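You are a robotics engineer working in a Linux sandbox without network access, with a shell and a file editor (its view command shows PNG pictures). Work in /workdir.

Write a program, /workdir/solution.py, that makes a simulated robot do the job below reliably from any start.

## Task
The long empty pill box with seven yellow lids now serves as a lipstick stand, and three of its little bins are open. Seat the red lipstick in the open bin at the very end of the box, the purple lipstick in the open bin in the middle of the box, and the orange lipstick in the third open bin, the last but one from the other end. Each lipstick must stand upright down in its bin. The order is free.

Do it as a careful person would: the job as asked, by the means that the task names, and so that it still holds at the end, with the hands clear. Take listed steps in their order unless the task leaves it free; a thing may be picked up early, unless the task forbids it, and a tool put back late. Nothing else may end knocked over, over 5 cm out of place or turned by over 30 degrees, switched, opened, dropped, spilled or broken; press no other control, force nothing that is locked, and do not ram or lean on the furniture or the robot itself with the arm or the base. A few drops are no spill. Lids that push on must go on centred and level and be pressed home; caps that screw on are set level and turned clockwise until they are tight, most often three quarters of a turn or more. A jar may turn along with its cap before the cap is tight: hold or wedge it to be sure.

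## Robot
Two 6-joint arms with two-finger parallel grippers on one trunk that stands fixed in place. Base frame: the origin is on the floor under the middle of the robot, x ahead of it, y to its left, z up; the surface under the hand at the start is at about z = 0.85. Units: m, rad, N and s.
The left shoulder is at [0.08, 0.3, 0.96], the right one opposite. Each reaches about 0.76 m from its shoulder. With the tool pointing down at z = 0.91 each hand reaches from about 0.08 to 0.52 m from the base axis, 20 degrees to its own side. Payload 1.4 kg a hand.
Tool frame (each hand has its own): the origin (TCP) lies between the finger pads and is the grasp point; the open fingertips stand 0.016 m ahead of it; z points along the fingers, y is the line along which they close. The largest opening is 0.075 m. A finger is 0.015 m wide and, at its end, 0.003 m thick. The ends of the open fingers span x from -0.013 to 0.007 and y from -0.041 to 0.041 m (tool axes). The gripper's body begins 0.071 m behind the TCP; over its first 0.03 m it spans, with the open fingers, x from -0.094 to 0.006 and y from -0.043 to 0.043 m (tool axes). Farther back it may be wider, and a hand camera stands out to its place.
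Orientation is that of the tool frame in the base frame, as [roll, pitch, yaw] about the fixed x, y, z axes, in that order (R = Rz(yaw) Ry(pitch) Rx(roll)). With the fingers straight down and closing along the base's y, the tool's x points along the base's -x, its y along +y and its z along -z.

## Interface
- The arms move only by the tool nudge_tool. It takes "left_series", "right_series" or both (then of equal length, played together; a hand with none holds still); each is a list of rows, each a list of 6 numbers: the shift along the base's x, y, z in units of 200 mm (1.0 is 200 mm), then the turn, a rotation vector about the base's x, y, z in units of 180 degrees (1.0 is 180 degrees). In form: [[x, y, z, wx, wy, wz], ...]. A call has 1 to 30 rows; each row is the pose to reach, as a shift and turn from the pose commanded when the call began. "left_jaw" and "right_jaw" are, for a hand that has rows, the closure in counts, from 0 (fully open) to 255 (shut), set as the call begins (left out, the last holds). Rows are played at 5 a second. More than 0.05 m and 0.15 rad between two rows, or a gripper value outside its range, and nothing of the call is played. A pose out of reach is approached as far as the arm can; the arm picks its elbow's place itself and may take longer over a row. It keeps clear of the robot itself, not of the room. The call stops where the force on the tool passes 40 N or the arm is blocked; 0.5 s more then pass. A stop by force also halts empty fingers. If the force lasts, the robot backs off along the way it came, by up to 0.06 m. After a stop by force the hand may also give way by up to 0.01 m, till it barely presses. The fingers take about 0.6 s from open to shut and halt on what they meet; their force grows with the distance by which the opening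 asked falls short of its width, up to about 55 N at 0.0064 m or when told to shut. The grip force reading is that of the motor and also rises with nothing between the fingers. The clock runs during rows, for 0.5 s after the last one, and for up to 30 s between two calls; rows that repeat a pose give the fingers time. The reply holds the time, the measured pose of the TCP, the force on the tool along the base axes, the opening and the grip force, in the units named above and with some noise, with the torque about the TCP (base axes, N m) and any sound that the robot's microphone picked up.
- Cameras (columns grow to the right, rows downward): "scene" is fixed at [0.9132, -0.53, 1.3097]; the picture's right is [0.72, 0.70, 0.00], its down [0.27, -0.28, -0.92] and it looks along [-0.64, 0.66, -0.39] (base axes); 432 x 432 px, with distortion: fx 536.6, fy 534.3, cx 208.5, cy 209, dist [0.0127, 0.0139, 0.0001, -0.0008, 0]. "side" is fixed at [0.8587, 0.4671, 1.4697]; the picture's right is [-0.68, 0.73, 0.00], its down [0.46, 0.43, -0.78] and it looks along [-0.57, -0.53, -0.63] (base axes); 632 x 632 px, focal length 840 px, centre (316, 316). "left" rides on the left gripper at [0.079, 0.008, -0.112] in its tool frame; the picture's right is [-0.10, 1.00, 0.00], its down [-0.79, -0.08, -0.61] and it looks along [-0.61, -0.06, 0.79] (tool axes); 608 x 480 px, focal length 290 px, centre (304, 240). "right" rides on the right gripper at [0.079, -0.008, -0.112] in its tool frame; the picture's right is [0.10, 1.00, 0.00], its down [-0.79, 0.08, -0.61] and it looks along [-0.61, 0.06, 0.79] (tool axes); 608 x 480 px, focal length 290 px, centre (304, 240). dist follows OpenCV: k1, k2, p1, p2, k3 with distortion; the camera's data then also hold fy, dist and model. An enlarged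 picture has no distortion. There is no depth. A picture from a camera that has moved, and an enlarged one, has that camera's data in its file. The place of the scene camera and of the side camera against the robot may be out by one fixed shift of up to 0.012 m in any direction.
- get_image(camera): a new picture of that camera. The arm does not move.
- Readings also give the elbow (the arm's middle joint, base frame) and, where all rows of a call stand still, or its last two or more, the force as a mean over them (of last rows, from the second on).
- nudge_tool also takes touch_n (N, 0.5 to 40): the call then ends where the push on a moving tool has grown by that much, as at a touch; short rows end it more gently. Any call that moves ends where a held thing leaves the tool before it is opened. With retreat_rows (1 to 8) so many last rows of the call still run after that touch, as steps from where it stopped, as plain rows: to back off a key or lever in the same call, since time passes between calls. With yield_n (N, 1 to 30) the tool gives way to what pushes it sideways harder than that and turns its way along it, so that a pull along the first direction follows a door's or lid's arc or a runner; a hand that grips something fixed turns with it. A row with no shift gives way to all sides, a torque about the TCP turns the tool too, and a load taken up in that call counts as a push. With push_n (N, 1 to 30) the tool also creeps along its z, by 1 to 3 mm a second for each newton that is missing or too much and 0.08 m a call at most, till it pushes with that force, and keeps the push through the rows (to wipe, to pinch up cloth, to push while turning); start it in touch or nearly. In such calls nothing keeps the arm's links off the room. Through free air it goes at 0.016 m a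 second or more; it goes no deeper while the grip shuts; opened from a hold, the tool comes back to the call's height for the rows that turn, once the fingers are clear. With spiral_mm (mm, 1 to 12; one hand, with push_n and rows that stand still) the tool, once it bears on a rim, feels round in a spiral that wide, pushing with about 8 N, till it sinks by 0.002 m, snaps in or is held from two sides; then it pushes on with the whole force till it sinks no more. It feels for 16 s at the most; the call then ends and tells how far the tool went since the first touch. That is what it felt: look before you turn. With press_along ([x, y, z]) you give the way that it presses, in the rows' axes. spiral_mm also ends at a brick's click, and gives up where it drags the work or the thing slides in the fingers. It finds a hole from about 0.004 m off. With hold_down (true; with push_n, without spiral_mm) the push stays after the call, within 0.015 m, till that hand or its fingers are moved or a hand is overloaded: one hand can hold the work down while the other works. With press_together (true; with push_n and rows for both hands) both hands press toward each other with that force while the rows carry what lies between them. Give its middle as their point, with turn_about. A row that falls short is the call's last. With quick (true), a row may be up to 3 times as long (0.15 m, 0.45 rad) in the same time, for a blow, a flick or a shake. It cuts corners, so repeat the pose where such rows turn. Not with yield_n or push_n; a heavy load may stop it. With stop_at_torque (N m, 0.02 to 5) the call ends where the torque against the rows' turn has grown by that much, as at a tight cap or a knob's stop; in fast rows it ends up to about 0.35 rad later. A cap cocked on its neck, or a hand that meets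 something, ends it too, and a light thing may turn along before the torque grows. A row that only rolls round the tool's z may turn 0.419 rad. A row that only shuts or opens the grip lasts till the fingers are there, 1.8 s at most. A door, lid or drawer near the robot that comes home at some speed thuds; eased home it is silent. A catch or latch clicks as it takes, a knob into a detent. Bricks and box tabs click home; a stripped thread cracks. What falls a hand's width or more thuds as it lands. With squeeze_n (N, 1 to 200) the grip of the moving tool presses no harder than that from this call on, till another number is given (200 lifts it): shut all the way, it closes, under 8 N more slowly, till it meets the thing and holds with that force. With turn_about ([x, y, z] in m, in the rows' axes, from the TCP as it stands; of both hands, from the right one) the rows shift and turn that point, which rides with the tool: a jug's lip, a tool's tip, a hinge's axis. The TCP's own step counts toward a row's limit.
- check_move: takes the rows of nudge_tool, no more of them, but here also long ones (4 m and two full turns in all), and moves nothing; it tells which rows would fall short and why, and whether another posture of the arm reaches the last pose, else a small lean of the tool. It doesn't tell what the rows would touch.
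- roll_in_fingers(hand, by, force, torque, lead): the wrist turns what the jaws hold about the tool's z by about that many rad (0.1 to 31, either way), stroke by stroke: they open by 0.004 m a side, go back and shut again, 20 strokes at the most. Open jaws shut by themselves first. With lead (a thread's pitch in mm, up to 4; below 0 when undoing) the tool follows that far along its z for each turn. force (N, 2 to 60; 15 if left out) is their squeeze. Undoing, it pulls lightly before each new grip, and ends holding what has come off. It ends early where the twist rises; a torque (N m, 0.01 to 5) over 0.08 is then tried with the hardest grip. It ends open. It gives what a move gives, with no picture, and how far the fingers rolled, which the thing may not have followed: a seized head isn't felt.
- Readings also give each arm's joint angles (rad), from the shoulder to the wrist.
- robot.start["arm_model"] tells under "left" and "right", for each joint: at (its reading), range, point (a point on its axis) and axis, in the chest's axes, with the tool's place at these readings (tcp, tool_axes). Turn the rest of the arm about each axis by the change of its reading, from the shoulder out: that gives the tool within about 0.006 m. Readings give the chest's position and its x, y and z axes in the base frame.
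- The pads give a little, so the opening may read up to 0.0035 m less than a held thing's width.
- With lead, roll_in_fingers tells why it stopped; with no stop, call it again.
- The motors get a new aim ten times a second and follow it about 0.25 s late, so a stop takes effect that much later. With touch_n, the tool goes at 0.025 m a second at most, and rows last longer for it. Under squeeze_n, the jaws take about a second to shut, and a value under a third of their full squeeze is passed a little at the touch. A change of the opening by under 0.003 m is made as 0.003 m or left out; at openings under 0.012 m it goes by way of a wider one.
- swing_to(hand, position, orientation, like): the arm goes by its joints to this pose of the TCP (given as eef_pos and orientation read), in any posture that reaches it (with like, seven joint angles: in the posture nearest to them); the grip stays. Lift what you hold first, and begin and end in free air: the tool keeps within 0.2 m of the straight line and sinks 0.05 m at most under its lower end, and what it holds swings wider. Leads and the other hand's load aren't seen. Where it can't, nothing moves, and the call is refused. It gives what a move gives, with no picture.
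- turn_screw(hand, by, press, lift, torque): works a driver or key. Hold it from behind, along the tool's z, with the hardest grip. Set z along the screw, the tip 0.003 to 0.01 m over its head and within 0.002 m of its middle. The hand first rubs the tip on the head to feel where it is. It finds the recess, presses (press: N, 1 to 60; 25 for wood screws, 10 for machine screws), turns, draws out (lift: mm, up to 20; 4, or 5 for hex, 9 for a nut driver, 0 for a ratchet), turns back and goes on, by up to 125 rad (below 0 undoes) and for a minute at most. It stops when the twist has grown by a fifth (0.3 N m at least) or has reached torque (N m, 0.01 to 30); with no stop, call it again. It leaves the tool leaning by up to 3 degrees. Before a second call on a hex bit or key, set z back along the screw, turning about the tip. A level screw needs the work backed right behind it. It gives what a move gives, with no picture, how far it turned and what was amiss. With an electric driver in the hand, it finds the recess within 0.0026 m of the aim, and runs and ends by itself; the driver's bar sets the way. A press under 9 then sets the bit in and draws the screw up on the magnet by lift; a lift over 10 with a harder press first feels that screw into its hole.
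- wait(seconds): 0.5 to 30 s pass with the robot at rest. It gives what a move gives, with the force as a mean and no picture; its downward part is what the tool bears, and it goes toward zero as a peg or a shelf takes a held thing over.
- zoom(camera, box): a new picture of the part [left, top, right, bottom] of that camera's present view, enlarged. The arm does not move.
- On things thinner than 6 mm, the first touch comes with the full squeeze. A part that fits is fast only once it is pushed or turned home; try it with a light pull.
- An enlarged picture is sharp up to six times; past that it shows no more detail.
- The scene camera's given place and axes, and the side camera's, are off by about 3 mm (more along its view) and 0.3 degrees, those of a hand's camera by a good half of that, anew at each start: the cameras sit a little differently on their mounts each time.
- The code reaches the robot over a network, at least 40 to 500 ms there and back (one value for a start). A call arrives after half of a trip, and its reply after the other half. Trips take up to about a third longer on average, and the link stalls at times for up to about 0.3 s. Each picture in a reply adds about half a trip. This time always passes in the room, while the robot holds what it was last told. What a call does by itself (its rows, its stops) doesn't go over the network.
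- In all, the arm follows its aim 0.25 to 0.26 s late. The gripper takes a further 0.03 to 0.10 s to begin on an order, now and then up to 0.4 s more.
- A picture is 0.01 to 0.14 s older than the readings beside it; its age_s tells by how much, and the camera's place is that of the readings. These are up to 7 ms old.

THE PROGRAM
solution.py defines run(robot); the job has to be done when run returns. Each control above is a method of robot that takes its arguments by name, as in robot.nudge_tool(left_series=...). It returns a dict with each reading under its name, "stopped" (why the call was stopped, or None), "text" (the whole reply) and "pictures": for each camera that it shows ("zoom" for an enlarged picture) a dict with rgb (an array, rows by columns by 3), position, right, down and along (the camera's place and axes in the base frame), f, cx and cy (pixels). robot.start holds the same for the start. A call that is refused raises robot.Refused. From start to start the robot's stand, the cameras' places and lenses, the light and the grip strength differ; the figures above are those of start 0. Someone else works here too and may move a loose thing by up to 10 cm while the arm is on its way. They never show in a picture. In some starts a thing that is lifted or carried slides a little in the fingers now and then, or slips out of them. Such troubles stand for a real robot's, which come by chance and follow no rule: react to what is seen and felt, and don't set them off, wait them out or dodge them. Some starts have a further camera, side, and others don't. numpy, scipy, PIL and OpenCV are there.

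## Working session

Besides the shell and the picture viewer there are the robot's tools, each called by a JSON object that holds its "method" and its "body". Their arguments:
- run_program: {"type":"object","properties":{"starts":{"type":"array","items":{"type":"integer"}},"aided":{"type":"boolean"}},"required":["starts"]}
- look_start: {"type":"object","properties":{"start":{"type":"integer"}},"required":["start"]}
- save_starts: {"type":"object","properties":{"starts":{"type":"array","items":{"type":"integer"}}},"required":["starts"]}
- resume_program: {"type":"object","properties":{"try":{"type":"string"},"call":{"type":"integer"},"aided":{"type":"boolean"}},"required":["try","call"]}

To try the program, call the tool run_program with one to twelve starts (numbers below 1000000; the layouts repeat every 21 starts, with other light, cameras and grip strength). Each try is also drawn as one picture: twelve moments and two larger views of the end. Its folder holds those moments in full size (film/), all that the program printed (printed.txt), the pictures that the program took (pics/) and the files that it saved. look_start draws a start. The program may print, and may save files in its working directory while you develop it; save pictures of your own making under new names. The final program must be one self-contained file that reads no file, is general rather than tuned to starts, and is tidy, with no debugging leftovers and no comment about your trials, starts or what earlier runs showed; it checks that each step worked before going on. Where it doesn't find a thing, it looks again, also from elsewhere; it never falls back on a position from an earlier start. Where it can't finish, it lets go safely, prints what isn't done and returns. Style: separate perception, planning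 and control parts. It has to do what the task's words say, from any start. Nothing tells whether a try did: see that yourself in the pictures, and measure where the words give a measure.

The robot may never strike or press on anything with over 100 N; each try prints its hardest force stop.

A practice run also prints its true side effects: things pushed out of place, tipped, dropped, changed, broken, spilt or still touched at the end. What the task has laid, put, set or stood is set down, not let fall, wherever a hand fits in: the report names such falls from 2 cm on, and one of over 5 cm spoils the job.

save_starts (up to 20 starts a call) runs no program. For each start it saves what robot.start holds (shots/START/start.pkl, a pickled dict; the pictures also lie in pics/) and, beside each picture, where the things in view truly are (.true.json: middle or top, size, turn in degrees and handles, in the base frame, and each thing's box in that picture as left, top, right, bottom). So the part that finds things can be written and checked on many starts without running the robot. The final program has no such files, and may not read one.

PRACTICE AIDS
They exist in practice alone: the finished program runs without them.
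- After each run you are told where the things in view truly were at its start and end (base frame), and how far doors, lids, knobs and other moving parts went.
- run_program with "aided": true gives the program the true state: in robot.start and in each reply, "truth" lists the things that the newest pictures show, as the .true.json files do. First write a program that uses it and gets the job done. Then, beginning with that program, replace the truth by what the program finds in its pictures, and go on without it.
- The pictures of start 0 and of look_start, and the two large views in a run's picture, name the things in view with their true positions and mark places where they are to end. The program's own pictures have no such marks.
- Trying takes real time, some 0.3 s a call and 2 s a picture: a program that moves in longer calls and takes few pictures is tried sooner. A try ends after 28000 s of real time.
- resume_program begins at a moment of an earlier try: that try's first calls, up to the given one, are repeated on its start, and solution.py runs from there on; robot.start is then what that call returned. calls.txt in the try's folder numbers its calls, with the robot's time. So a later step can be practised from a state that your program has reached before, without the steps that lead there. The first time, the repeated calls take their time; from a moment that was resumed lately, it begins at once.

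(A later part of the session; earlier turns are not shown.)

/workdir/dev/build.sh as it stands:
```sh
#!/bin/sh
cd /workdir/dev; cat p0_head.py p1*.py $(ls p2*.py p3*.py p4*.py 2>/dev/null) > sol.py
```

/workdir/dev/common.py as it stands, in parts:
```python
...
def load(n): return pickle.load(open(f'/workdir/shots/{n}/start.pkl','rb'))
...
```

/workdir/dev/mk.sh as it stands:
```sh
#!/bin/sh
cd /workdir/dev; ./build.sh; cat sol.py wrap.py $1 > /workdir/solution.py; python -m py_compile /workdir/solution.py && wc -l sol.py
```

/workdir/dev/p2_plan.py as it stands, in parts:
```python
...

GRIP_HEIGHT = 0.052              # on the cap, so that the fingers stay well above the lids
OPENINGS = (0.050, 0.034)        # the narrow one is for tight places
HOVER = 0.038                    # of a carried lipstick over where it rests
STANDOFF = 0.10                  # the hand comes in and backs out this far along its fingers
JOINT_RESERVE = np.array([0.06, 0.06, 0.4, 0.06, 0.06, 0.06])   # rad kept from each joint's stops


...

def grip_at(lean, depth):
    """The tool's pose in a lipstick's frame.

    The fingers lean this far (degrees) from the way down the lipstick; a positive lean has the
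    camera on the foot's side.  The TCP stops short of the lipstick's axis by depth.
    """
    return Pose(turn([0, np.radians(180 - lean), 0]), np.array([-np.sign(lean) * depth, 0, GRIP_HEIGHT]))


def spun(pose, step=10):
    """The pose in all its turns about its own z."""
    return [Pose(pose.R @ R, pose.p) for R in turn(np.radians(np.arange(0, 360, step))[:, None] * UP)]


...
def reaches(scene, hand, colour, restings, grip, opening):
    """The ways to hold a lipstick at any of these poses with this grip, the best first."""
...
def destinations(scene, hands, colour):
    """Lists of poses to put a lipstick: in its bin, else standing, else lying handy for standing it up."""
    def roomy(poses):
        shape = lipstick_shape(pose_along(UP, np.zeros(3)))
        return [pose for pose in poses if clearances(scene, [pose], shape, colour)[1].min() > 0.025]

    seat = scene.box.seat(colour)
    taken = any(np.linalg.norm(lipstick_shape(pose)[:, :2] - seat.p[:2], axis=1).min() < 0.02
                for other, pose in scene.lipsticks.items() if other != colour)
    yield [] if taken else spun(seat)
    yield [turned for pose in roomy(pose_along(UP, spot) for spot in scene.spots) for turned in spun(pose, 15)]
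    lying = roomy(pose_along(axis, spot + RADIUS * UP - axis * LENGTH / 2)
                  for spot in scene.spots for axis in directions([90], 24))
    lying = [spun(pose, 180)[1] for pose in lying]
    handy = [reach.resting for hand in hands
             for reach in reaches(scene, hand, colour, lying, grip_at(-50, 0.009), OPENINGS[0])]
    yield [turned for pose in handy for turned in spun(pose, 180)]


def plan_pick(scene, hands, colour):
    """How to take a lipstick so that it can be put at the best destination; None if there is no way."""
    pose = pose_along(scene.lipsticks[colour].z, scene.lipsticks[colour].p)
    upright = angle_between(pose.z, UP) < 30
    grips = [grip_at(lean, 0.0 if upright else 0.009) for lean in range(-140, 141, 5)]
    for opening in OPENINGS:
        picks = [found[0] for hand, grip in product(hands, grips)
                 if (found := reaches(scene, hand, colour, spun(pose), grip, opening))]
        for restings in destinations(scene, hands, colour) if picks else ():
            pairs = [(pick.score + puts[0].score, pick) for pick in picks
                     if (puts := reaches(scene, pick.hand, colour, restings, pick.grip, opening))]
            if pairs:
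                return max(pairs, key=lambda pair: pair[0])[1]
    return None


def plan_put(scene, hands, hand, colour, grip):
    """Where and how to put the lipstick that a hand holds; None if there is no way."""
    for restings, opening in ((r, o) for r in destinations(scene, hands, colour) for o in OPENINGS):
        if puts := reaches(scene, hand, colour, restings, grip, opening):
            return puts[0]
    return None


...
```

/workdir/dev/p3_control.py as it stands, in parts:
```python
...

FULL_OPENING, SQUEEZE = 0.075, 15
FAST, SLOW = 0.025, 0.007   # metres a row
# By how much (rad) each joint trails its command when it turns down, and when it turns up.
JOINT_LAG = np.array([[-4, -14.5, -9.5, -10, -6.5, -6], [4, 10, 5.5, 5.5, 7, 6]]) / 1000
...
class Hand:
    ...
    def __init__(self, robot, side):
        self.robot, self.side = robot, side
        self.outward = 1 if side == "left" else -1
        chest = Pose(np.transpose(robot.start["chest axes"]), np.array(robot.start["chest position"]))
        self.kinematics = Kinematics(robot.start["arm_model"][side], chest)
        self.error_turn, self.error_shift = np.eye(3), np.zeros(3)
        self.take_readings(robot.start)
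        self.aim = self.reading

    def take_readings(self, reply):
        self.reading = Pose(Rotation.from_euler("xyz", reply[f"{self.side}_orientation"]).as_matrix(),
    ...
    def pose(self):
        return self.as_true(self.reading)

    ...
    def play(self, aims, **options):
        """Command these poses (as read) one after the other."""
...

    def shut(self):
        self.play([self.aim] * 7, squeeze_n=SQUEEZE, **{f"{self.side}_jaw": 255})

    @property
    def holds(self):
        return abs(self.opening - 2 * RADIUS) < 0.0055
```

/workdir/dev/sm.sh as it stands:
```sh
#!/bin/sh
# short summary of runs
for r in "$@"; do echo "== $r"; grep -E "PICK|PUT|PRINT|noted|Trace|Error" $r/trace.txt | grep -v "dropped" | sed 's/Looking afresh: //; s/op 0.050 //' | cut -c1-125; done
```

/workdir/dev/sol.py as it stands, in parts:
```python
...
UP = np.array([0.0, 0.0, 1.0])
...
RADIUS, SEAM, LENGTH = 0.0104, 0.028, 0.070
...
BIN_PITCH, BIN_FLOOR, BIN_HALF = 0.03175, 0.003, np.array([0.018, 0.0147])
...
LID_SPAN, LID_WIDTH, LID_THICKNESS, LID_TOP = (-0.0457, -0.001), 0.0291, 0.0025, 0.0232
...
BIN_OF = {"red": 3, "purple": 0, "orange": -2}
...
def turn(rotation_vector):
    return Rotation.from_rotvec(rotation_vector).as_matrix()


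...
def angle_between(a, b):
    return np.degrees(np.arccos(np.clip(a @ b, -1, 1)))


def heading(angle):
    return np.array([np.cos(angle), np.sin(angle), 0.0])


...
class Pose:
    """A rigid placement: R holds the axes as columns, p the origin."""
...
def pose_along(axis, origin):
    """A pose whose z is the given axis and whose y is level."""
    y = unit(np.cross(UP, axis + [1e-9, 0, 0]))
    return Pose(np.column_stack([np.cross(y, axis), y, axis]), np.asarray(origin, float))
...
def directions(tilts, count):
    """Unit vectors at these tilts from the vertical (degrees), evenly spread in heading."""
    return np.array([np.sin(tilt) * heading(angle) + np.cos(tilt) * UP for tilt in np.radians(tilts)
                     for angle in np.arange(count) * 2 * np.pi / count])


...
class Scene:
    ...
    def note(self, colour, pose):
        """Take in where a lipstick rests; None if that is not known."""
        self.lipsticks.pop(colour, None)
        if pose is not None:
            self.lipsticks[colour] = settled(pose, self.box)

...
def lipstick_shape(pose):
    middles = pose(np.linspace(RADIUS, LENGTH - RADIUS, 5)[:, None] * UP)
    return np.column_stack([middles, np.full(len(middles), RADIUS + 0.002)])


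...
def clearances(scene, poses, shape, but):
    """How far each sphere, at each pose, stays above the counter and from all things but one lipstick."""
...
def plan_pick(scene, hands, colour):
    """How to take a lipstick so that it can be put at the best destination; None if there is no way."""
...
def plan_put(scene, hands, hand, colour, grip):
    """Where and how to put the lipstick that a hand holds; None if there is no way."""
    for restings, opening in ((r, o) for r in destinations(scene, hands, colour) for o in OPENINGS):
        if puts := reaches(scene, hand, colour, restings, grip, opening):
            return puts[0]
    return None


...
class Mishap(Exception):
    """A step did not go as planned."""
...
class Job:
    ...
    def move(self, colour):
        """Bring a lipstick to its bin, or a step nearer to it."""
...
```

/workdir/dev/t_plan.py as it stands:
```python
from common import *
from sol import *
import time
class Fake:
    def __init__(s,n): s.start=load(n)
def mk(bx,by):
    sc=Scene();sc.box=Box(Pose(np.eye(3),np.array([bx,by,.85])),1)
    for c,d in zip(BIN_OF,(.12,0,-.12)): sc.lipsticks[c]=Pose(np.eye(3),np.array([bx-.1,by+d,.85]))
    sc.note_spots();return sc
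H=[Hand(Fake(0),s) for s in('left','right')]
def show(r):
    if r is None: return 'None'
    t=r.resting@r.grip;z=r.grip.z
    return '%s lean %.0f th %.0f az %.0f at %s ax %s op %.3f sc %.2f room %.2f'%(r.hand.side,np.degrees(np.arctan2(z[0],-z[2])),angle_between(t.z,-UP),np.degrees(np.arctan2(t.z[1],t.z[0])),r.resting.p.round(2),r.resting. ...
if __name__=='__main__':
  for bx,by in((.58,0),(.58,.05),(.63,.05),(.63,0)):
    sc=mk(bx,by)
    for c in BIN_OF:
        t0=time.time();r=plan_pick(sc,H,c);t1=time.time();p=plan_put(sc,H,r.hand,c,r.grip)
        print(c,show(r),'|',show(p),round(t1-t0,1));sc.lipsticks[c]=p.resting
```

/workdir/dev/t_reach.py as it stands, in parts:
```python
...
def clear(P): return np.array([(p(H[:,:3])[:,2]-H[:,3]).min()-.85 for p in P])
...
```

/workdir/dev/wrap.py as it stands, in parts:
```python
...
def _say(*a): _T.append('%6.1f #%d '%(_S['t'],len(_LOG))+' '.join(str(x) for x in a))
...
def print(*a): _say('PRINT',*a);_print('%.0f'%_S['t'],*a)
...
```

```bash
cd /workdir/dev; python - <<'E'
import re
s=open('p2_plan.py').read()
s=s.replace('''GRIP_HEIGHT = 0.052              # on the cap, so that the fingers stay well above the lids
OPENINGS = (0.050, 0.034)        # the narrow one is for tight places
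HOVER = 0.038                    # of a carried lipstick over where it rests
STANDOFF = 0.10                  # the hand comes in and backs out this far along its fingers
JOINT_RESERVE = np.array([0.06, 0.06, 0.4, 0.06, 0.06, 0.06])   # rad kept from each joint's stops
''','''GRIP_HEIGHT = 0.052  # on the cap, so that the fingers stay well above the lids
FULL, WIDE, NARROW = 0.075, 0.050, 0.034  # openings of the fingers
HOVER = 0.038  # of a carried lipstick over where it rests
STANDOFF = 0.10  # the hand comes in and backs out this far along its fingers
JOINT_RESERVE = np.array([0.06, 0.06, 0.4, 0.06, 0.06, 0.06])  # rad kept from each joint's stops
''')
s=s.replace('''def grip_at(lean, depth):
    """The tool's pose in a lipstick's frame.

    The fingers lean this far (degrees) from the way down the lipstick; a positive lean has the
    camera on the foot's side.  The TCP stops short of the lipstick's axis by depth.
    """
    return Pose(turn([0, np.radians(180 - lean), 0]), np.array([-np.sign(lean) * depth, 0, GRIP_HEIGHT]))
''','''def grip_at(lean, depth, height=GRIP_HEIGHT):
    """The tool's pose in a lipstick's frame, with the fingers on its sides.

    The fingers lean this far (degrees) from the way down the lipstick; a positive lean has the
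    camera on the foot's side.  The TCP stops short of the lipstick's axis by depth.
    """
    return Pose(turn([0, np.radians(180 - lean), 0]), np.array([-np.sign(lean) * depth, 0, height]))


def grips_for(pose):
    """Lists of grips with their opening: by the cap, else lower down, else end to end."""
    depth = 0.0 if angle_between(pose.z, UP) < 30 else 0.009
    for height, opening in ((GRIP_HEIGHT, WIDE), (GRIP_HEIGHT, NARROW), (0.035, NARROW), (0.018, NARROW)):
        yield [grip_at(lean, depth, height) for lean in range(-140, 141, 5)], opening
    across = turn([[np.pi / 2, 0, 0], [-np.pi / 2, 0, 0]])
    yield [Pose(R, LENGTH / 2 * UP - R @ [-0.006, 0, 0.016]) for R in across], FULL
''')
s=s.replace('''    handy = [reach.resting for hand in hands
             for reach in reaches(scene, hand, colour, lying, grip_at(-50, 0.009), OPENINGS[0])]
    yield [turned for pose in handy for turned in spun(pose, 180)]
''','''    handy = [reach.resting for hand in hands
             for reach in reaches(scene, hand, colour, lying, grip_at(-50, 0.009), WIDE)]
    yield [turned for pose in handy for turned in spun(pose, 180)]
    yield [turned for pose in lying for turned in spun(pose, 45)]
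''')
s=s.replace('''    """Lists of poses to put a lipstick: in its bin, else standing, else lying handy for standing it up."""''',
'''    """Lists of poses for a lipstick: in its bin, standing, lying handy for standing it up, just lying."""''')
s=s.replace('''    upright = angle_between(pose.z, UP) < 30
    grips = [grip_at(lean, 0.0 if upright else 0.009) for lean in range(-140, 141, 5)]
    for opening in OPENINGS:
''','''    for grips, opening in grips_for(pose):
''')
s=s.replace('''    for restings, opening in ((r, o) for r in destinations(scene, hands, colour) for o in OPENINGS):
        if puts := reaches(scene, hand, colour, restings, grip, opening):
            return puts[0]
''','''    by_ends = abs(grip.R[2, 1]) > 0.7
    for restings in destinations(scene, hands, colour):
        for opening in (FULL,) if by_ends else (WIDE, NARROW):
            if puts := reaches(scene, hand, colour, restings, grip, opening):
                return puts[0]
''')
open('p2_plan.py','w').write(s)
s=open('p3_control.py').read()
s=s.replace('''FULL_OPENING, SQUEEZE = 0.075, 15
FAST, SLOW = 0.025, 0.007   # metres a row
''','''SQUEEZE = 15  # N
FAST, SLOW = 0.025, 0.007  # m a row
''').replace('FULL_OPENING','FULL')
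s=s.replace('''        self.aim = self.reading

    def take_readings''','''        self.aim, self.is_shut = self.reading, False

    def take_readings''')
s=s.replace('''        counts = int(round(255 * (1 - opening / FULL)))
        self.play([self.aim] * 5, **{f"{self.side}_jaw": counts})
''','''        self.is_shut = False
        self.play([self.aim] * 5, **{f"{self.side}_jaw": round(255 * (1 - opening / FULL))})
''')
s=s.replace('''    def shut(self):
''','''    def shut(self):
        self.is_shut = True
''')
s=s.replace('''        return abs(self.opening - 2 * RADIUS) < 0.0055''','''        return self.is_shut and any(abs(self.opening - width) < 0.0055 for width in (2 * RADIUS, LENGTH))''')
open('p3_control.py','w').write(s)
E
./build.sh; time OMP_NUM_THREADS=1 OPENBLAS_NUM_THREADS=1 timeout 570 python t_plan3.py; python -c "
import pickle
for r in pickle.load(open('/tmp/plan3.pkl','rb')):
    if '@52' not in r.split('(')[0] and r!='skip': print(r)
"
```

```text
112 3
0.63 r0 wall               l180@35/75(2.8,3.2) l125@52/50(0.8,3.5) l130@52/50(3.5,3.5) l130@52/50(3.5,3.5) l130@52/50(3.5,3.5) 13s
0.63 r0 lean on wall       l115@52/50(3.0,3.4) l130@52/50(3.5,3.5) l130@52/50(3.5,3.5) l130@52/50(3.5,3.5) l130@52/50(3.5,3.5) 14s
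0.63 r0 lying -136 hd -62  l130@52/50(3.2,3.5) l130@52/50(3.5,3.5) l130@52/50(3.5,3.5) l130@52/50(3.5,3.5) l130@52/50(3.5,3.5) 16s
0.58 r0 wall               l180@35/75(2.8,3.2) l55@52/50(1.5,3.5) 3s
0.58 p1 wall               l180@35/75(2.7,3.2) l-45@52/50(1.9,2.3) r50@52/50(3.4,3.4) 6s
0.58 o2 wall               r180@35/75(2.8,3.2) l-45@52/50(3.1,2.3) r50@52/50(3.4,3.5) 6s
0.58 p2 wall               l180@35/75(2.7,3.2) l-45@52/50(1.9,2.3) r50@52/50(3.4,3.4) 6s
0.63 r0 wall               l180@35/75(2.8,3.2) l125@52/50(0.8,3.5) l130@52/50(3.5,3.5) l130@52/50(3.5,3.5) l130@52/50(3.5,3.5) 13s
0.63 p1 wall               l180@35/75(2.0,3.2) l125@52/50(0.8,2.4) r-45@52/50(2.8,1.9) l55@52/50(3.4,3.3) 7s
0.63 o2 lids y             r180@35/75(2.8,3.2) l-40@52/50(1.9,1.9) r55@52/50(3.4,3.4) 8s
0.63 o2 wall               r180@35/75(2.8,3.2) l-40@52/50(1.9,1.9) r55@52/50(3.4,3.4) 5s
0.63 o2 lying -59 hd -2    r130@35/34(3.5,2.7) l60@52/50(1.0,3.0) 4s
0.63 o2 lying -61 hd 26    r130@35/34(3.3,2.7) l60@52/50(1.0,3.0) 4s
0.63 p2 wall               l180@35/75(2.0,3.2) l125@52/50(0.8,2.4) r55@52/50(0.7,3.5) 6s
0.63 p2 lying -54 hd 39    r130@35/34(2.7,2.7) l55@52/50(0.7,3.5) 4s
real	3m15.197s
user	6m22.496s
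sys	0m1.400s
```

```bash
cd /workdir/dev; python - <<'E'
s=open('p2_plan.py').read()
s=s.replace('''    yield [turned for pose in handy for turned in spun(pose, 180)]
    yield [turned for pose in lying for turned in spun(pose, 45)]
''','''    yield [turned for pose in handy for turned in spun(pose, 45)]
''')
s=s.replace('''    """Lists of poses for a lipstick: in its bin, standing, lying handy for standing it up, just lying."""''','''    """Lists of poses to put a lipstick: in its bin, else standing, else lying handy for standing it up."""''')
open('p2_plan.py','w').write(s)
E
./build.sh; time OMP_NUM_THREADS=1 OPENBLAS_NUM_THREADS=1 timeout 570 python t_plan3.py; python -c "
import pickle
for r in pickle.load(open('/tmp/plan3.pkl','rb')):
    if '@52' not in r.split('(')[0] and r!='skip' or r.count('@')>3: print(r)
"
```

```text
112 0

0.58 r0 wall               l180@35/75(2.8,3.2) l55@52/50(1.5,3.5) 3s
0.58 p1 wall               l180@35/75(2.7,3.2) l55@52/50(1.5,3.5) 3s
0.58 o2 wall               r180@35/75(2.8,3.2) l-45@52/50(3.1,2.3) r50@52/50(3.4,3.5) 6s
0.58 p2 wall               r180@35/75(2.7,3.2) l-45@52/50(3.1,2.3) r50@52/50(3.4,3.4) 6s
0.63 r0 wall               l180@35/75(2.8,3.2) l55@52/50(1.0,3.5) 3s
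0.63 r0 lean on wall       l180@35/75(3.0,3.2) l55@52/50(1.0,3.5) 8s
0.63 p1 wall               l180@35/75(2.0,3.2) l55@52/50(1.0,3.5) 4s
0.63 o2 lids y             r180@35/75(2.8,3.2) l-45@52/50(3.0,1.9) r55@52/50(3.4,3.4) 8s
0.63 o2 wall               r180@35/75(2.8,3.2) l-45@52/50(3.0,1.9) r55@52/50(3.4,3.4) 5s
0.63 o2 lying -59 hd -2    r130@35/34(3.5,2.7) l60@52/50(1.0,3.0) 5s
0.63 o2 lying -61 hd 26    r130@35/34(3.3,2.7) l60@52/50(1.0,3.0) 4s
0.63 p2 wall               l180@35/75(2.0,3.2) l55@52/50(1.0,3.5) 4s
0.63 p2 lying -54 hd 39    r130@35/34(2.7,2.7) l55@52/50(0.7,3.5) 5s
real	3m12.166s
user	6m14.561s
sys	0m3.147s
```

```bash
cd /workdir/dev; cat > x_awk.py <<'E'

_dest,_grips,_move=destinations,grips_for,Job.move;_todo={}
def _m(s,colour):
    global destinations,grips_for
    if not _todo:
        k=int(s.robot.start['pictures']['scene']['rgb'].sum())
        for i,c in enumerate(BIN_OF): _todo[c]=SCEN[(i+k)%len(SCEN)]
    sc=_todo.get(colour)
    if sc:
        _todo[colour]=None;_say('PRINT scenario',colour,sc);seat=s.scene.box.seat(colour)
        try:
            def d0(scene,hands,c):
                yield [t for w in (1,-1) for x in (-.10,-.12) for t in spun(pose_along(seat.R@[0,w,0],seat([x,-w*.035,RADIUS-BIN_FLOOR])),180)]
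            destinations=d0;_move(s,colour)
            def d1(scene,hands,c):
                seat=scene.box.seat(c)
                if sc=='wall': P=[pose_along(seat.R@[0,w,0],seat([-.0325,-w*.035,RADIUS-BIN_FLOOR])) for w in(1,-1)]
                if sc=='cap': P=[pose_along(seat.R@heading(a),seat([-.06,0,RADIUS-BIN_FLOOR]-.035*heading(a))) for a in(.1,-.1)]
                if sc=='lids': P=[pose_along(seat.R@[0,w,0],scene.box.pose([-.006,.048-w*.035,RADIUS+LID_TOP])) for w in(1,-1)]
                yield [t for p in P for t in spun(p,45)]
            destinations=d1
            if sc!='cap': grips_for=lambda p:list(_grips(p))[-1:]
            _move(s,colour)
        finally: destinations,grips_for=_dest,_grips
        raise Mishap('scenario %s laid'%sc)
    return _move(s,colour)
Job.move=_m
SCEN=['wall','cap','wall']
E
./mk.sh x_awk.py
```

```text
1304 sol.py
```

{"method": "run_program", "body": {"starts": [52,53]}}

```text
start 52: the program ran to its end; ended at 217 s after 125 calls; force stops 0; side effects: none; picture: runs/014_start52/film.png
truly, at the start (base frame, m): red lipstick middle [0.53, 0.12, 0.882], turned -90.0 degrees; monday cell of the morning pill box top [0.63, 0.095, 0.853], turned -90.0 degrees; purple lipstick middle [0.53, 0.0, 0.882], turned -90.0 degrees; thursday cell of the morning pill box top [0.63, 0.0, 0.853], turned -90.0 degrees; orange lipstick middle [0.53, -0.12, 0.882], turned -90.0 degrees; saturday cell of the morning pill box top [0.63, -0.063, 0.853], turned -90.0 degrees; lipstick cap middle [0.53, 0.12, 0.899], turned -90.0 degrees; lipstick cap middle [0.53, -0.12, 0.899], turned -90.0 degrees; oils drawer middle [0.621, 0.314, 0.716], slid to 0.0 (shut 0.0, open 0.312); cuticle pusher middle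 [0.705, 0.298, 0.854], turned -86.0 degrees; sunday lid of the morning pill box middle [0.627, -0.095, 0.872], turned to -0.0 degrees (shut 0.0, open 115.0); battery drawer middle [0.621, -0.164, 0.716], slid to 0.0 (shut 0.0, open 0.312); rechargeable battery middle [0.722, -0.259, 0.857], turned 80.0 degrees; lipstick cap middle [0.53, 0.0, 0.899], turned -90.0 degrees; tuesday lid of the morning pill box middle [0.627, 0.064, 0.872], turned to -0.0 degrees (shut 0.0, open 115.0); monday lid of the morning pill box middle [0.661, 0.095, 0.892], turned to 115.0 degrees (shut 0.0, open 115.0)
truly, at the end (base frame, m): red lipstick middle [0.631, 0.094, 0.885], turned -81.0 degrees; monday cell of the morning pill box top [0.63, 0.095, 0.853], turned -90.0 degrees; purple lipstick middle [0.631, 0.001, 0.885], turned -80.0 degrees; thursday cell of the morning pill box top [0.63, 0.0, 0.853], turned -90.0 degrees; orange lipstick middle [0.631, -0.064, 0.885], turned -113.0 degrees; saturday cell of the morning pill box top [0.63, -0.063, 0.853], turned -90.0 degrees; lipstick cap middle [0.631, 0.094, 0.902], turned -81.0 degrees; sunday lid of the morning pill box middle [0.627, -0.095, 0.872], turned to -0.0 degrees (shut 0.0, open 115.0); lipstick cap middle [0.631, -0.064, 0.902], turned -113.0 degrees; monday lid of the morning pill box middle [0.661, 0.095, 0.892], turned to 115.0 degrees (shut 0.0, open 115.0); cuticle pusher middle [0.705, 0.298, 0.854], turned -86.0 degrees; tuesday lid of the morning pill box middle [0.627, 0.063, 0.872], turned to -0.0 degrees (shut 0.0, open 115.0); rechargeable battery middle [0.722, -0.259, 0.857], turned 80.0 degrees; saturday lid of the morning pill box middle [0.661, -0.063, 0.892], turned to 115.0 degrees (shut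 0.0, open 115.0); monday lid of the evening pill box middle [0.516, -0.605, 0.872], turned to -0.0 degrees (shut 0.0, open 115.0); rechargeable battery middle [0.722, -0.199, 0.857], turned -82.0 degrees
truly, parts that move: oils drawer slides from 0 (shut) to 312 (open) mm: 0 at the start, 0 to 0 on the way, 0 at the end; sunday lid of the morning pill box turns from 0 (shut) to 115 (open) degrees: -0 at the start, -0 to -0 on the way, -0 at the end; battery drawer slides from 0 (shut) to 312 (open) mm: 0 at the start, 0 to 0 on the way, 0 at the end; tuesday lid of the morning pill box turns from 0 (shut) to 115 (open) degrees: -0 at the start, -0 to -0 on the way, -0 at the end; monday lid of the morning pill box turns from 0 (shut) to 115 (open) degrees: 115 at the start, 115 to 115 on the way, 115 at the end; saturday lid of the morning pill box turns from 0 (shut) to 115 (open) degrees: 115 at the start, 115 to 115 on the way, 115 at the end; monday lid of the evening pill box turns from 0 (shut) to 115 (open) degrees: -0 at the start, -0 to -0 on the way, -0 at the end; wednesday lid of the morning pill box turns from 0 (shut) to 115 (open) degrees: -0 at the start, -0 to -0 on the way, -0 at the end
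12 Looking afresh: there is no way to take the red lipstick.
12 Looking afresh: there is no way to take the purple lipstick.
12 Looking afresh: there is no way to take the orange lipstick.
217 All three lipsticks stand in their bins.

start 53: the program ran to its end; ended at 164 s after 95 calls; force stops 0; side effects: none; picture: runs/014_start53/film.png
truly, at the start (base frame, m): red lipstick middle [0.48, 0.12, 0.882], turned -90.0 degrees; monday cell of the morning pill box top [0.58, 0.095, 0.853], turned -90.0 degrees; purple lipstick middle [0.48, 0.0, 0.882], turned -90.0 degrees; thursday cell of the morning pill box top [0.58, 0.0, 0.853], turned -90.0 degrees; orange lipstick middle [0.48, -0.12, 0.882], turned -90.0 degrees; saturday cell of the morning pill box top [0.58, -0.063, 0.853], turned -90.0 degrees; lipstick cap middle [0.48, 0.12, 0.899], turned -90.0 degrees; lipstick cap middle [0.48, -0.12, 0.899], turned -90.0 degrees; oils drawer middle [0.571, 0.314, 0.716], slid to 0.0 (shut 0.0, open 0.312); cuticle pusher middle [0.655, 0.298, 0.854], turned -86.0 degrees; sunday lid of the morning pill box middle [0.577, -0.095, 0.872], turned to -0.0 degrees (shut 0.0, open 115.0); rechargeable battery middle [0.672, -0.259, 0.857], turned 80.0 degrees; battery drawer middle [0.571, -0.164, 0.716], slid to 0.0 (shut 0.0, open 0.312); rechargeable battery middle [0.688, -0.291, 0.857], turned -70.0 degrees; rechargeable battery middle [0.672, -0.199, 0.857], turned -82.0 degrees; monday lid of the morning pill box middle [0.611, 0.095, 0.892], turned to 115.0 degrees (shut 0.0, open 115.0)
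truly, at the end (base frame, m): red lipstick middle [0.579, 0.095, 0.885], turned -80.0 degrees; monday cell of the morning pill box top [0.58, 0.095, 0.853], turned -90.0 degrees; purple lipstick middle [0.581, 0.0, 0.885], turned -111.0 degrees; thursday cell of the morning pill box top [0.58, 0.0, 0.853], turned -90.0 degrees; orange lipstick middle [0.58, -0.063, 0.885], turned -107.0 degrees; saturday cell of the morning pill box top [0.58, -0.063, 0.853], turned -90.0 degrees; lipstick cap middle [0.579, 0.095, 0.902], turned -80.0 degrees; sunday lid of the morning pill box middle [0.577, -0.095, 0.872], turned to -0.0 degrees (shut 0.0, open 115.0); lipstick cap middle [0.58, -0.063, 0.902], turned -107.0 degrees; cuticle pusher middle [0.655, 0.298, 0.854], turned -86.0 degrees; rechargeable battery middle [0.672, -0.259, 0.857], turned 80.0 degrees; monday lid of the morning pill box middle [0.611, 0.095, 0.892], turned to 115.0 degrees (shut 0.0, open 115.0); rechargeable battery middle [0.672, -0.199, 0.857], turned -82.0 degrees; tuesday lid of the morning pill box middle [0.577, 0.063, 0.872], turned to -0.0 degrees (shut 0.0, open 115.0); saturday lid of the morning pill box middle [0.611, -0.063, 0.892], turned to 115.0 degrees (shut 0.0, open 115.0); rechargeable battery middle [0.688, -0.291, 0.857], turned -70.0 degrees
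truly, parts that move: oils drawer slides from 0 (shut) to 312 (open) mm: 0 at the start, 0 to 0 on the way, 0 at the end; sunday lid of the morning pill box turns from 0 (shut) to 115 (open) degrees: -0 at the start, -0 to -0 on the way, -0 at the end; battery drawer slides from 0 (shut) to 312 (open) mm: 0 at the start, 0 to 0 on the way, 0 at the end; monday lid of the morning pill box turns from 0 (shut) to 115 (open) degrees: 115 at the start, 115 to 115 on the way, 115 at the end; saturday lid of the morning pill box turns from 0 (shut) to 115 (open) degrees: 115 at the start, 115 to 115 on the way, 115 at the end; tuesday lid of the morning pill box turns from 0 (shut) to 115 (open) degrees: -0 at the start, -0 to -0 on the way, -0 at the end; wednesday lid of the morning pill box turns from 0 (shut) to 115 (open) degrees: -0 at the start, -0 to -0 on the way, -0 at the end; thursday lid of the morning pill box turns from 0 (shut) to 115 (open) degrees: 115 at the start, 115 to 115 on the way, 115 at the end
12 Looking afresh: there is no way to take the red lipstick.
12 Looking afresh: there is no way to take the purple lipstick.
12 Looking afresh: there is no way to take the orange lipstick.
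164 All three lipsticks stand in their bins.
```

```bash
cd /workdir/dev; cat > x_awk.py <<'E'

_dest,_grips,_move=destinations,grips_for,Job.move;_todo={}
def _m(s,colour):
    global destinations,grips_for
    if not _todo:
        k=int(s.robot.start['pictures']['scene']['rgb'].sum())
        for i,c in enumerate(BIN_OF): _todo[c]=SCEN[(i+k)%len(SCEN)]
    sc=_todo.get(colour)
    if sc:
        _todo[colour]=None;_say('PRINT scenario',colour,sc);seat=s.scene.box.seat(colour)
        try:
            def d0(scene,hands,c):
                sh=lipstick_shape(pose_along(UP,np.zeros(3)))
                for tol in (10,35,65,180):
                    P=[pose_along(a,seat([x,y,RADIUS-BIN_FLOOR])-.035*a) for a in directions([90],24) for x in (-.10,-.13,-.16) for y in (-.04,0,.04) if np.degrees(np.arccos(min(abs(a[1]),1)))<tol]
                    yield [t for p in P if clearances(scene,[p],sh,c)[1].min()>.03 for t in spun(p,180)]
            destinations=d0;_move(s,colour)
            def d1(scene,hands,c):
                seat=scene.box.seat(c)
                if sc=='wall': P=[pose_along(seat.R@[0,w,0],seat([-.0325,-w*.035,RADIUS-BIN_FLOOR])) for w in(1,-1)]
                if sc=='cap': P=[pose_along(seat.R@heading(a),seat([-.06,0,RADIUS-BIN_FLOOR]-.035*heading(a))) for a in(.1,-.1)]
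                if sc=='lids': P=[pose_along(seat.R@[0,w,0],scene.box.pose([-.006,.048-w*.035,RADIUS+LID_TOP])) for w in(1,-1)]
                yield [t for p in P for t in spun(p,45)]
            destinations=d1
            if sc!='cap': grips_for=lambda p:list(_grips(p))[-1:]
            _move(s,colour)
        finally: destinations,grips_for=_dest,_grips
        raise Mishap('scenario %s laid'%sc)
    return _move(s,colour)
Job.move=_m
SCEN=['wall','cap','wall']
E
cat > t_awk.py <<'E'
from t_plan import *
import sol,types
G=sol.__dict__;G['_say']=print
def fake(s,c):
    r=sol.plan_pick(s.scene,H,c)
    if r is None: raise Mishap('none')
    p=sol.plan_put(s.scene,H,r.hand,c,r.grip);print('  ',show(r),'|',show(p));s.scene.note(c,p.resting)
Job.move=fake
exec(open('x_awk.py').read(),G)
for bx in(.58,.63):
    s=types.SimpleNamespace(robot=Fake(0),scene=mk(bx,0));G['_todo'].clear()
    for c in BIN_OF:
        try: Job.move(s,c)
        except Mishap as m: print(m)
E
python t_awk.py
```

```text
PRINT scenario red wall
none
PRINT scenario purple cap
none
PRINT scenario orange wall
none
PRINT scenario red wall
none
PRINT scenario purple cap
none
PRINT scenario orange wall
none
```

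```bash
cd /workdir/dev; sed -i 's/            destinations=d0;_move(s,colour)/            destinations=d0;grips_for=lambda p:_grips(pose_along(heading(0),p.p));_move(s,colour);grips_for=_grips/' x_awk.py; python t_awk.py
```

```text
PRINT scenario red wall
   left lean 55 th 55 az 10 at [0.48 0.12 0.85] ax [0. 0. 1.] op 0.050 sc 3.39 room 0.59 | left lean 55 th 35 az -90 at [0.42 0.1  0.86] ax [0. 1. 0.] op 0.050 sc 1.76 room 0.37
   left lean 180 th 30 az -0 at [0.42 0.1  0.86] ax [0. 1. 0.] op 0.075 sc 3.43 room 0.63 | left lean 180 th 45 az -0 at [0.55 0.06 0.86] ax [0. 1. 0.] op 0.075 sc 2.63 room 0.95
scenario wall laid
PRINT scenario purple cap
   right lean -45 th 45 az -30 at [0.48 0.   0.85] ax [0. 0. 1.] op 0.050 sc 1.74 room 0.26 | right lean -45 th 45 az 90 at [0.42 0.08 0.86] ax [-0. -1.  0.] op 0.050 sc 2.96 room 0.84
   left lean 130 th 40 az -90 at [0.42 0.08 0.86] ax [-0. -1.  0.] op 0.034 sc 3.10 room 0.87 | left lean 130 th 40 az -6 at [0.49 0.   0.86] ax [ 1.  -0.1  0. ] op 0.050 sc 3.45 room 0.90
scenario cap laid
PRINT scenario orange wall
   right lean -45 th 45 az -40 at [ 0.48 -0.12  0.85] ax [0. 0. 1.] op 0.050 sc 2.16 room 0.26 | right lean -45 th 45 az 90 at [0.42 0.01 0.86] ax [-0. -1.  0.] op 0.050 sc 2.91 room 0.78
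   right lean 180 th 40 az 0 at [0.42 0.01 0.86] ax [-0. -1.  0.] op 0.075 sc 3.40 room 0.78 | right lean 180 th 45 az 0 at [ 0.55 -0.03  0.86] ax [ 0. -1.  0.] op 0.075 sc 2.62 room 1.05
scenario wall laid
PRINT scenario red wall
   left lean 55 th 55 az 0 at [0.53 0.12 0.85] ax [0. 0. 1.] op 0.050 sc 3.45 room 0.70 | left lean 55 th 35 az -90 at [0.47 0.1  0.86] ax [0. 1. 0.] op 0.050 sc 1.49 room 0.38
   left lean 180 th 40 az -0 at [0.47 0.1  0.86] ax [0. 1. 0.] op 0.075 sc 3.46 room 0.62 | left lean 180 th 45 az -0 at [0.6  0.06 0.86] ax [0. 1. 0.] op 0.075 sc 2.64 room 1.00
scenario wall laid
PRINT scenario purple cap
   right lean -45 th 45 az -30 at [0.53 0.   0.85] ax [0. 0. 1.] op 0.050 sc 1.62 room 0.15 | right lean -45 th 45 az 90 at [0.47 0.08 0.86] ax [-0. -1.  0.] op 0.050 sc 2.94 room 0.82
   left lean 130 th 41 az -78 at [0.47 0.08 0.86] ax [-0. -1.  0.] op 0.034 sc 3.04 room 0.93 | left lean 130 th 40 az -6 at [0.54 0.   0.86] ax [ 1.  -0.1  0. ] op 0.050 sc 3.30 room 0.57
scenario cap laid
PRINT scenario orange wall
   right lean 55 th 55 az 0 at [ 0.53 -0.12  0.85] ax [0. 0. 1.] op 0.050 sc 3.45 room 0.70 | right lean 55 th 35 az 90 at [ 0.47 -0.07  0.86] ax [-0. -1.  0.] op 0.050 sc 1.58 room 0.29
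   right lean 180 th 40 az 0 at [ 0.47 -0.07  0.86] ax [-0. -1.  0.] op 0.075 sc 3.45 room 0.70 | right lean 180 th 45 az 0 at [ 0.6  -0.03  0.86] ax [ 0. -1.  0.] op 0.075 sc 2.63 room 0.90
scenario wall laid
```

```bash
cd /workdir/dev; ./mk.sh x_awk.py
```

```text
1304 sol.py
```

{"method": "run_program", "body": {"starts": [52,53]}}

```text
start 52: the program ran to its end; ended at 795 s after 412 calls; force stops 0; side effects: none; picture: runs/015_start52/film.png
truly, at the start (base frame, m): red lipstick middle [0.53, 0.12, 0.882], turned -90.0 degrees; monday cell of the morning pill box top [0.63, 0.095, 0.853], turned -90.0 degrees; purple lipstick middle [0.53, 0.0, 0.882], turned -90.0 degrees; thursday cell of the morning pill box top [0.63, 0.0, 0.853], turned -90.0 degrees; orange lipstick middle [0.53, -0.12, 0.882], turned -90.0 degrees; saturday cell of the morning pill box top [0.63, -0.063, 0.853], turned -90.0 degrees; lipstick cap middle [0.53, 0.12, 0.899], turned -90.0 degrees; lipstick cap middle [0.53, -0.12, 0.899], turned -90.0 degrees; oils drawer middle [0.621, 0.314, 0.716], slid to 0.0 (shut 0.0, open 0.312); cuticle pusher middle [0.705, 0.298, 0.854], turned -86.0 degrees; sunday lid of the morning pill box middle [0.627, -0.095, 0.872], turned to -0.0 degrees (shut 0.0, open 115.0); battery drawer middle [0.621, -0.164, 0.716], slid to 0.0 (shut 0.0, open 0.312); rechargeable battery middle [0.722, -0.259, 0.857], turned 80.0 degrees; lipstick cap middle [0.53, 0.0, 0.899], turned -90.0 degrees; tuesday lid of the morning pill box middle [0.627, 0.064, 0.872], turned to -0.0 degrees (shut 0.0, open 115.0); monday lid of the morning pill box middle [0.661, 0.095, 0.892], turned to 115.0 degrees (shut 0.0, open 115.0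)
truly, at the end (base frame, m): red lipstick middle [0.627, 0.095, 0.885], turned 145.0 degrees; monday cell of the morning pill box top [0.63, 0.095, 0.853], turned -90.0 degrees; purple lipstick middle [0.628, -0.001, 0.885], turned -112.0 degrees; thursday cell of the morning pill box top [0.63, 0.0, 0.853], turned -90.0 degrees; orange lipstick middle [0.631, -0.064, 0.885], turned -109.0 degrees; saturday cell of the morning pill box top [0.63, -0.063, 0.853], turned -90.0 degrees; lipstick cap middle [0.627, 0.095, 0.902], turned 144.0 degrees; sunday lid of the morning pill box middle [0.627, -0.095, 0.872], turned to -0.0 degrees (shut 0.0, open 115.0); lipstick cap middle [0.631, -0.064, 0.902], turned -108.0 degrees; cuticle pusher middle [0.705, 0.298, 0.854], turned -86.0 degrees; monday lid of the morning pill box middle [0.661, 0.095, 0.892], turned to 115.0 degrees (shut 0.0, open 115.0); tuesday lid of the morning pill box middle [0.627, 0.064, 0.872], turned to -0.0 degrees (shut 0.0, open 115.0); rechargeable battery middle [0.722, -0.259, 0.857], turned 80.0 degrees; saturday lid of the morning pill box middle [0.661, -0.063, 0.892], turned to 115.0 degrees (shut 0.0, open 115.0); rechargeable battery middle [0.722, -0.199, 0.857], turned -82.0 degrees; friday lid of the morning pill box middle [0.627, -0.032, 0.872], turned to -0.0 degrees (shut 0.0, open 115.0)
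truly, parts that move: oils drawer slides from 0 (shut) to 312 (open) mm: 0 at the start, 0 to 0 on the way, 0 at the end; sunday lid of the morning pill box turns from 0 (shut) to 115 (open) degrees: -0 at the start, -0 to -0 on the way, -0 at the end; battery drawer slides from 0 (shut) to 312 (open) mm: 0 at the start, 0 to 0 on the way, 0 at the end; tuesday lid of the morning pill box turns from 0 (shut) to 115 (open) degrees: -0 at the start, -0 to -0 on the way, -0 at the end; monday lid of the morning pill box turns from 0 (shut) to 115 (open) degrees: 115 at the start, 115 to 115 on the way, 115 at the end; saturday lid of the morning pill box turns from 0 (shut) to 115 (open) degrees: 115 at the start, 115 to 115 on the way, 115 at the end; monday lid of the evening pill box turns from 0 (shut) to 115 (open) degrees: -0 at the start, -0 to -0 on the way, -0 at the end; wednesday lid of the morning pill box turns from 0 (shut) to 115 (open) degrees: -0 at the start, -0 to -0 on the way, -0 at the end
34 Looking afresh: the red lipstick cannot be set down.
156 Looking afresh: scenario cap laid.
216 Looking afresh: the orange lipstick does not show where it was set down.
418 Looking afresh: the fingers do not get round the red lipstick.
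571 Looking afresh: the fingers do not get round the red lipstick.
592 Looking afresh: the red lipstick has moved.
720 Looking afresh: the red lipstick has moved.
795 All three lipsticks stand in their bins.

start 53: the program ran to its end; ended at 500 s after 276 calls; force stops 0; side effects: none; picture: runs/015_start53/film.png
truly, at the start (base frame, m): red lipstick middle [0.48, 0.12, 0.882], turned -90.0 degrees; monday cell of the morning pill box top [0.58, 0.095, 0.853], turned -90.0 degrees; purple lipstick middle [0.48, 0.0, 0.882], turned -90.0 degrees; thursday cell of the morning pill box top [0.58, 0.0, 0.853], turned -90.0 degrees; orange lipstick middle [0.48, -0.12, 0.882], turned -90.0 degrees; saturday cell of the morning pill box top [0.58, -0.063, 0.853], turned -90.0 degrees; lipstick cap middle [0.48, 0.12, 0.899], turned -90.0 degrees; lipstick cap middle [0.48, -0.12, 0.899], turned -90.0 degrees; oils drawer middle [0.571, 0.314, 0.716], slid to 0.0 (shut 0.0, open 0.312); cuticle pusher middle [0.655, 0.298, 0.854], turned -86.0 degrees; sunday lid of the morning pill box middle [0.577, -0.095, 0.872], turned to -0.0 degrees (shut 0.0, open 115.0); rechargeable battery middle [0.672, -0.259, 0.857], turned 80.0 degrees; battery drawer middle [0.571, -0.164, 0.716], slid to 0.0 (shut 0.0, open 0.312); rechargeable battery middle [0.688, -0.291, 0.857], turned -70.0 degrees; rechargeable battery middle [0.672, -0.199, 0.857], turned -82.0 degrees; monday lid of the morning pill box middle [0.611, 0.095, 0.892], turned to 115.0 degrees (shut 0.0, open 115.0)
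truly, at the end (base frame, m): red lipstick middle [0.576, 0.095, 0.885], turned -81.0 degrees; monday cell of the morning pill box top [0.58, 0.095, 0.853], turned -90.0 degrees; purple lipstick middle [0.583, 0.001, 0.885], turned -81.0 degrees; thursday cell of the morning pill box top [0.58, 0.0, 0.853], turned -90.0 degrees; orange lipstick middle [0.578, -0.062, 0.885], turned -128.0 degrees; saturday cell of the morning pill box top [0.58, -0.063, 0.853], turned -90.0 degrees; lipstick cap middle [0.576, 0.095, 0.902], turned -81.0 degrees; sunday lid of the morning pill box middle [0.577, -0.095, 0.872], turned to -0.0 degrees (shut 0.0, open 115.0); lipstick cap middle [0.578, -0.062, 0.902], turned -128.0 degrees; cuticle pusher middle [0.655, 0.298, 0.854], turned -86.0 degrees; rechargeable battery middle [0.672, -0.259, 0.857], turned 80.0 degrees; monday lid of the morning pill box middle [0.611, 0.095, 0.892], turned to 115.0 degrees (shut 0.0, open 115.0); tuesday lid of the morning pill box middle [0.577, 0.064, 0.872], turned to -0.0 degrees (shut 0.0, open 115.0); rechargeable battery middle [0.672, -0.199, 0.857], turned -82.0 degrees; saturday lid of the morning pill box middle [0.611, -0.063, 0.892], turned to 115.0 degrees (shut 0.0, open 115.0); rechargeable battery middle [0.688, -0.291, 0.857], turned -70.0 degrees
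truly, parts that move: oils drawer slides from 0 (shut) to 312 (open) mm: 0 at the start, 0 to 0 on the way, 0 at the end; sunday lid of the morning pill box turns from 0 (shut) to 115 (open) degrees: -0 at the start, -0 to -0 on the way, -0 at the end; battery drawer slides from 0 (shut) to 312 (open) mm: 0 at the start, 0 to 0 on the way, 0 at the end; monday lid of the morning pill box turns from 0 (shut) to 115 (open) degrees: 115 at the start, 115 to 115 on the way, 115 at the end; saturday lid of the morning pill box turns from 0 (shut) to 115 (open) degrees: 115 at the start, 115 to 115 on the way, 115 at the end; tuesday lid of the morning pill box turns from 0 (shut) to 115 (open) degrees: -0 at the start, -0 to -0 on the way, -0 at the end; wednesday lid of the morning pill box turns from 0 (shut) to 115 (open) degrees: -0 at the start, -0 to -0 on the way, -0 at the end; friday lid of the morning pill box turns from 0 (shut) to 115 (open) degrees: -0 at the start, -0 to -0 on the way, -0 at the end
34 Looking afresh: the red lipstick cannot be set down.
136 Looking afresh: the purple lipstick cannot be set down.
216 Looking afresh: the orange lipstick does not show where it was set down.
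392 Looking afresh: the purple lipstick has moved.
500 All three lipsticks stand in their bins.
```

```bash
cd /workdir; dev/sm.sh runs/015_start52 runs/015_start53 | grep -v noted
```

```text
== runs/015_start52
  11.7 #6 PRINT scenario red wall
  11.7 #6 PICK red left lean 55 th 55 az 0 at [529.2 120.5 850.0] ax [0.0 0.0 1.0] sc 3.45
  34.2 #16 PUT red None
  34.2 #16 PRINT the red lipstick cannot be set down.
  54.4 #30 PRINT scenario purple cap
  54.4 #30 PICK purple left lean -45 th 45 az 30 at [529.4 0.3 850.0] ax [0.0 0.0 1.0] sc 1.55
  82.9 #41 PUT purple left lean -45 th 45 az -90 at [470.1 -75.4 860.4] ax [0.0 1.0 0.0] sc 2.88
 107.3 #54 PICK purple right lean 135 th 45 az 89 at [473.3 -73.7 860.4] ax [0.0 1.0 0.0] op 0.034 sc 2.89
 132.7 #65 PUT purple right lean 135 th 45 az 5 at [531.6 -13.0 860.4] ax [1.0 0.1 0.0] sc 3.16
 156.2 #78 PRINT scenario cap laid.
 163.0 #84 PRINT scenario orange wall
 163.0 #84 PICK orange right lean -45 th 45 az -40 at [533.7 -123.1 850.0] ax [0.0 -0.0 1.0] sc 2.01
 192.2 #95 PUT orange right lean -45 th 45 az 90 at [472.0 8.4 860.4] ax [-0.0 -1.0 0.0] sc 2.82
 216.5 #109 PRINT the orange lipstick does not show where it was set down.
 222.4 #115 PICK red left lean 130 th 41 az -30 at [547.2 111.7 860.4] ax [0.7 -0.7 -0.0] op 0.034 sc 2.94
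 246.9 #125 PUT red left lean 129 th 39 az -90 at [494.2 155.5 860.4] ax [-0.0 -1.0 0.0] sc 2.01
 269.5 #139 PICK purple right lean 135 th 46 az 22 at [540.4 -5.3 860.4] ax [1.0 0.2 -0.0] op 0.034 sc 2.43
 295.1 #150 PUT purple right lean 135 th 45 az 90 at [529.2 -34.7 860.4] ax [0.0 1.0 0.0] sc 2.67
 319.1 #164 PICK orange right lean -45 th 46 az 79 at [477.4 21.8 860.4] ax [-0.0 -1.0 -0.0] sc 2.87
 338.6 #174 PUT orange right lean -45 th 45 az -30 at [494.2 -59.7 850.0] ax [0.0 0.0 1.0] sc 1.89
 366.2 #192 PICK red right lean -55 th 36 az 76 at [500.9 141.8 860.4] ax [-0.0 -1.0 -0.0] op 0.034 sc 0.94
 417.8 #221 PRINT the fingers do not get round the red lipstick.
 429.2 #227 PICK purple left lean 60 th 30 az -90 at [529.0 -21.0 860.4] ax [0.0 1.0 -0.0] sc 0.55
 457.1 #238 PUT purple left lean 59 th 59 az -10 at [636.7 1.2 853.0] ax [-0.0 -0.0 1.0] sc 3.30
 479.0 #249 PICK orange right lean 55 th 55 az 10 at [488.7 -40.1 850.0] ax [0.0 -0.0 1.0] sc 3.44
 504.9 #260 PUT orange right lean 55 th 55 az 1 at [634.1 -68.3 853.0] ax [-0.0 -0.0 1.0] sc 3.45
 523.9 #273 PICK red right lean -45 th 46 az 103 at [466.2 135.4 860.4] ax [0.4 -0.9 0.0] sc 2.16
 571.0 #303 PRINT the fingers do not get round the red lipstick.
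 580.6 #309 PICK red right lean -45 th 46 az 105 at [465.5 145.9 860.4] ax [0.4 -0.9 0.0] sc 1.45
 591.6 #312 PRINT the red lipstick has moved.
 601.1 #318 PICK red left lean 130 th 40 az -65 at [464.2 142.5 860.4] ax [0.4 -0.9 -0.0] sc 3.22
 623.0 #328 PUT red left lean 131 th 41 az -92 at [494.2 35.3 860.4] ax [-0.0 -1.0 0.0] sc 2.50
 645.2 #341 PICK red right lean -45 th 45 az 89 at [497.1 36.9 860.4] ax [-0.0 -1.0 -0.0] sc 2.90
 671.2 #354 PUT red right lean -45 th 45 az -45 at [494.7 -179.3 850.0] ax [0.0 0.0 1.0] sc 2.00
 698.4 #369 PICK red left lean 55 th 55 az -40 at [494.2 -180.0 850.0] ax [-0.0 -0.0 1.0] sc 3.41
 719.7 #375 PRINT the red lipstick has moved.
 729.8 #382 PICK red left lean 55 th 55 az -30 at [500.6 -162.0 850.0] ax [-0.0 0.0 1.0] sc 3.42
 754.4 #393 PUT red left lean 55 th 55 az -0 at [638.5 96.1 853.0] ax [0.0 -0.0 1.0] sc 3.46
 795.0 #412 PRINT All three lipsticks stand in their bins.
== runs/015_start53
  11.6 #6 PRINT scenario red wall
  11.6 #6 PICK red left lean 55 th 55 az 10 at [491.2 121.5 850.0] ax [-0.0 0.0 1.0] sc 3.38
  34.2 #16 PUT red None
  34.2 #16 PRINT the red lipstick cannot be set down.
  60.6 #37 PRINT scenario purple cap
  60.6 #37 PICK purple right lean -45 th 45 az -30 at [491.1 0.8 850.0] ax [-0.0 -0.0 1.0] sc 1.64
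  86.5 #48 PUT purple right lean -45 th 45 az 90 at [431.0 76.6 860.4] ax [-0.0 -1.0 0.0] sc 2.90
 110.2 #62 PICK purple left lean 130 th 40 az -91 at [431.7 68.4 860.4] ax [-0.0 -1.0 0.0] op 0.034 sc 3.11
 136.4 #73 PUT purple None
 136.4 #73 PRINT the purple lipstick cannot be set down.
 166.5 #95 PRINT scenario orange wall
 166.5 #95 PICK orange right lean 55 th 55 az -10 at [491.3 -120.1 850.0] ax [-0.0 0.0 1.0] sc 3.39
 191.4 #109 PUT orange right lean 54 th 36 az 90 at [490.8 -68.0 860.4] ax [-0.0 -1.0 0.0] sc 1.49
 216.2 #123 PRINT the orange lipstick does not show where it was set down.
 226.7 #130 PICK red left lean 45 th 45 az -10 at [489.1 113.5 850.0] ax [-0.0 -0.0 1.0] sc 3.48
 250.6 #143 PUT red left lean 45 th 45 az 0 at [596.5 99.5 853.0] ax [0.0 0.0 1.0] sc 3.47
 266.6 #153 PICK purple right lean -45 th 45 az 92 at [429.5 68.9 860.4] ax [0.0 -1.0 0.0] sc 2.94
 296.8 #169 PUT purple right lean -45 th 45 az -45 at [455.8 -179.7 850.0] ax [0.0 0.0 1.0] sc 2.25
 322.9 #184 PICK orange right lean -55 th 36 az 75 at [495.3 -64.6 860.4] ax [-0.0 -1.0 -0.0] sc 1.61
 349.1 #199 PUT orange right lean -55 th 55 az -30 at [456.0 -59.0 850.0] ax [0.0 0.0 1.0] sc 1.31
 370.9 #213 PICK purple left lean 50 th 50 az -40 at [466.7 -176.7 850.0] ax [0.0 0.0 1.0] sc 3.41
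 392.4 #219 PRINT the purple lipstick has moved.
 402.5 #226 PICK orange right lean 45 th 45 az 20 at [465.1 -53.7 850.0] ax [0.0 0.0 1.0] sc 3.47
 422.7 #236 PUT orange right lean 46 th 46 az 12 at [589.0 -57.9 853.0] ax [0.0 -0.0 1.0] sc 3.48
 438.2 #247 PICK purple left lean 55 th 55 az -30 at [470.5 -177.7 850.0] ax [-0.0 -0.0 1.0] sc 3.40
 464.6 #259 PUT purple left lean 54 th 54 az 0 at [599.2 6.4 853.0] ax [0.0 0.0 1.0] sc 3.40
 499.8 #276 PRINT All three lipsticks stand in their bins.
```

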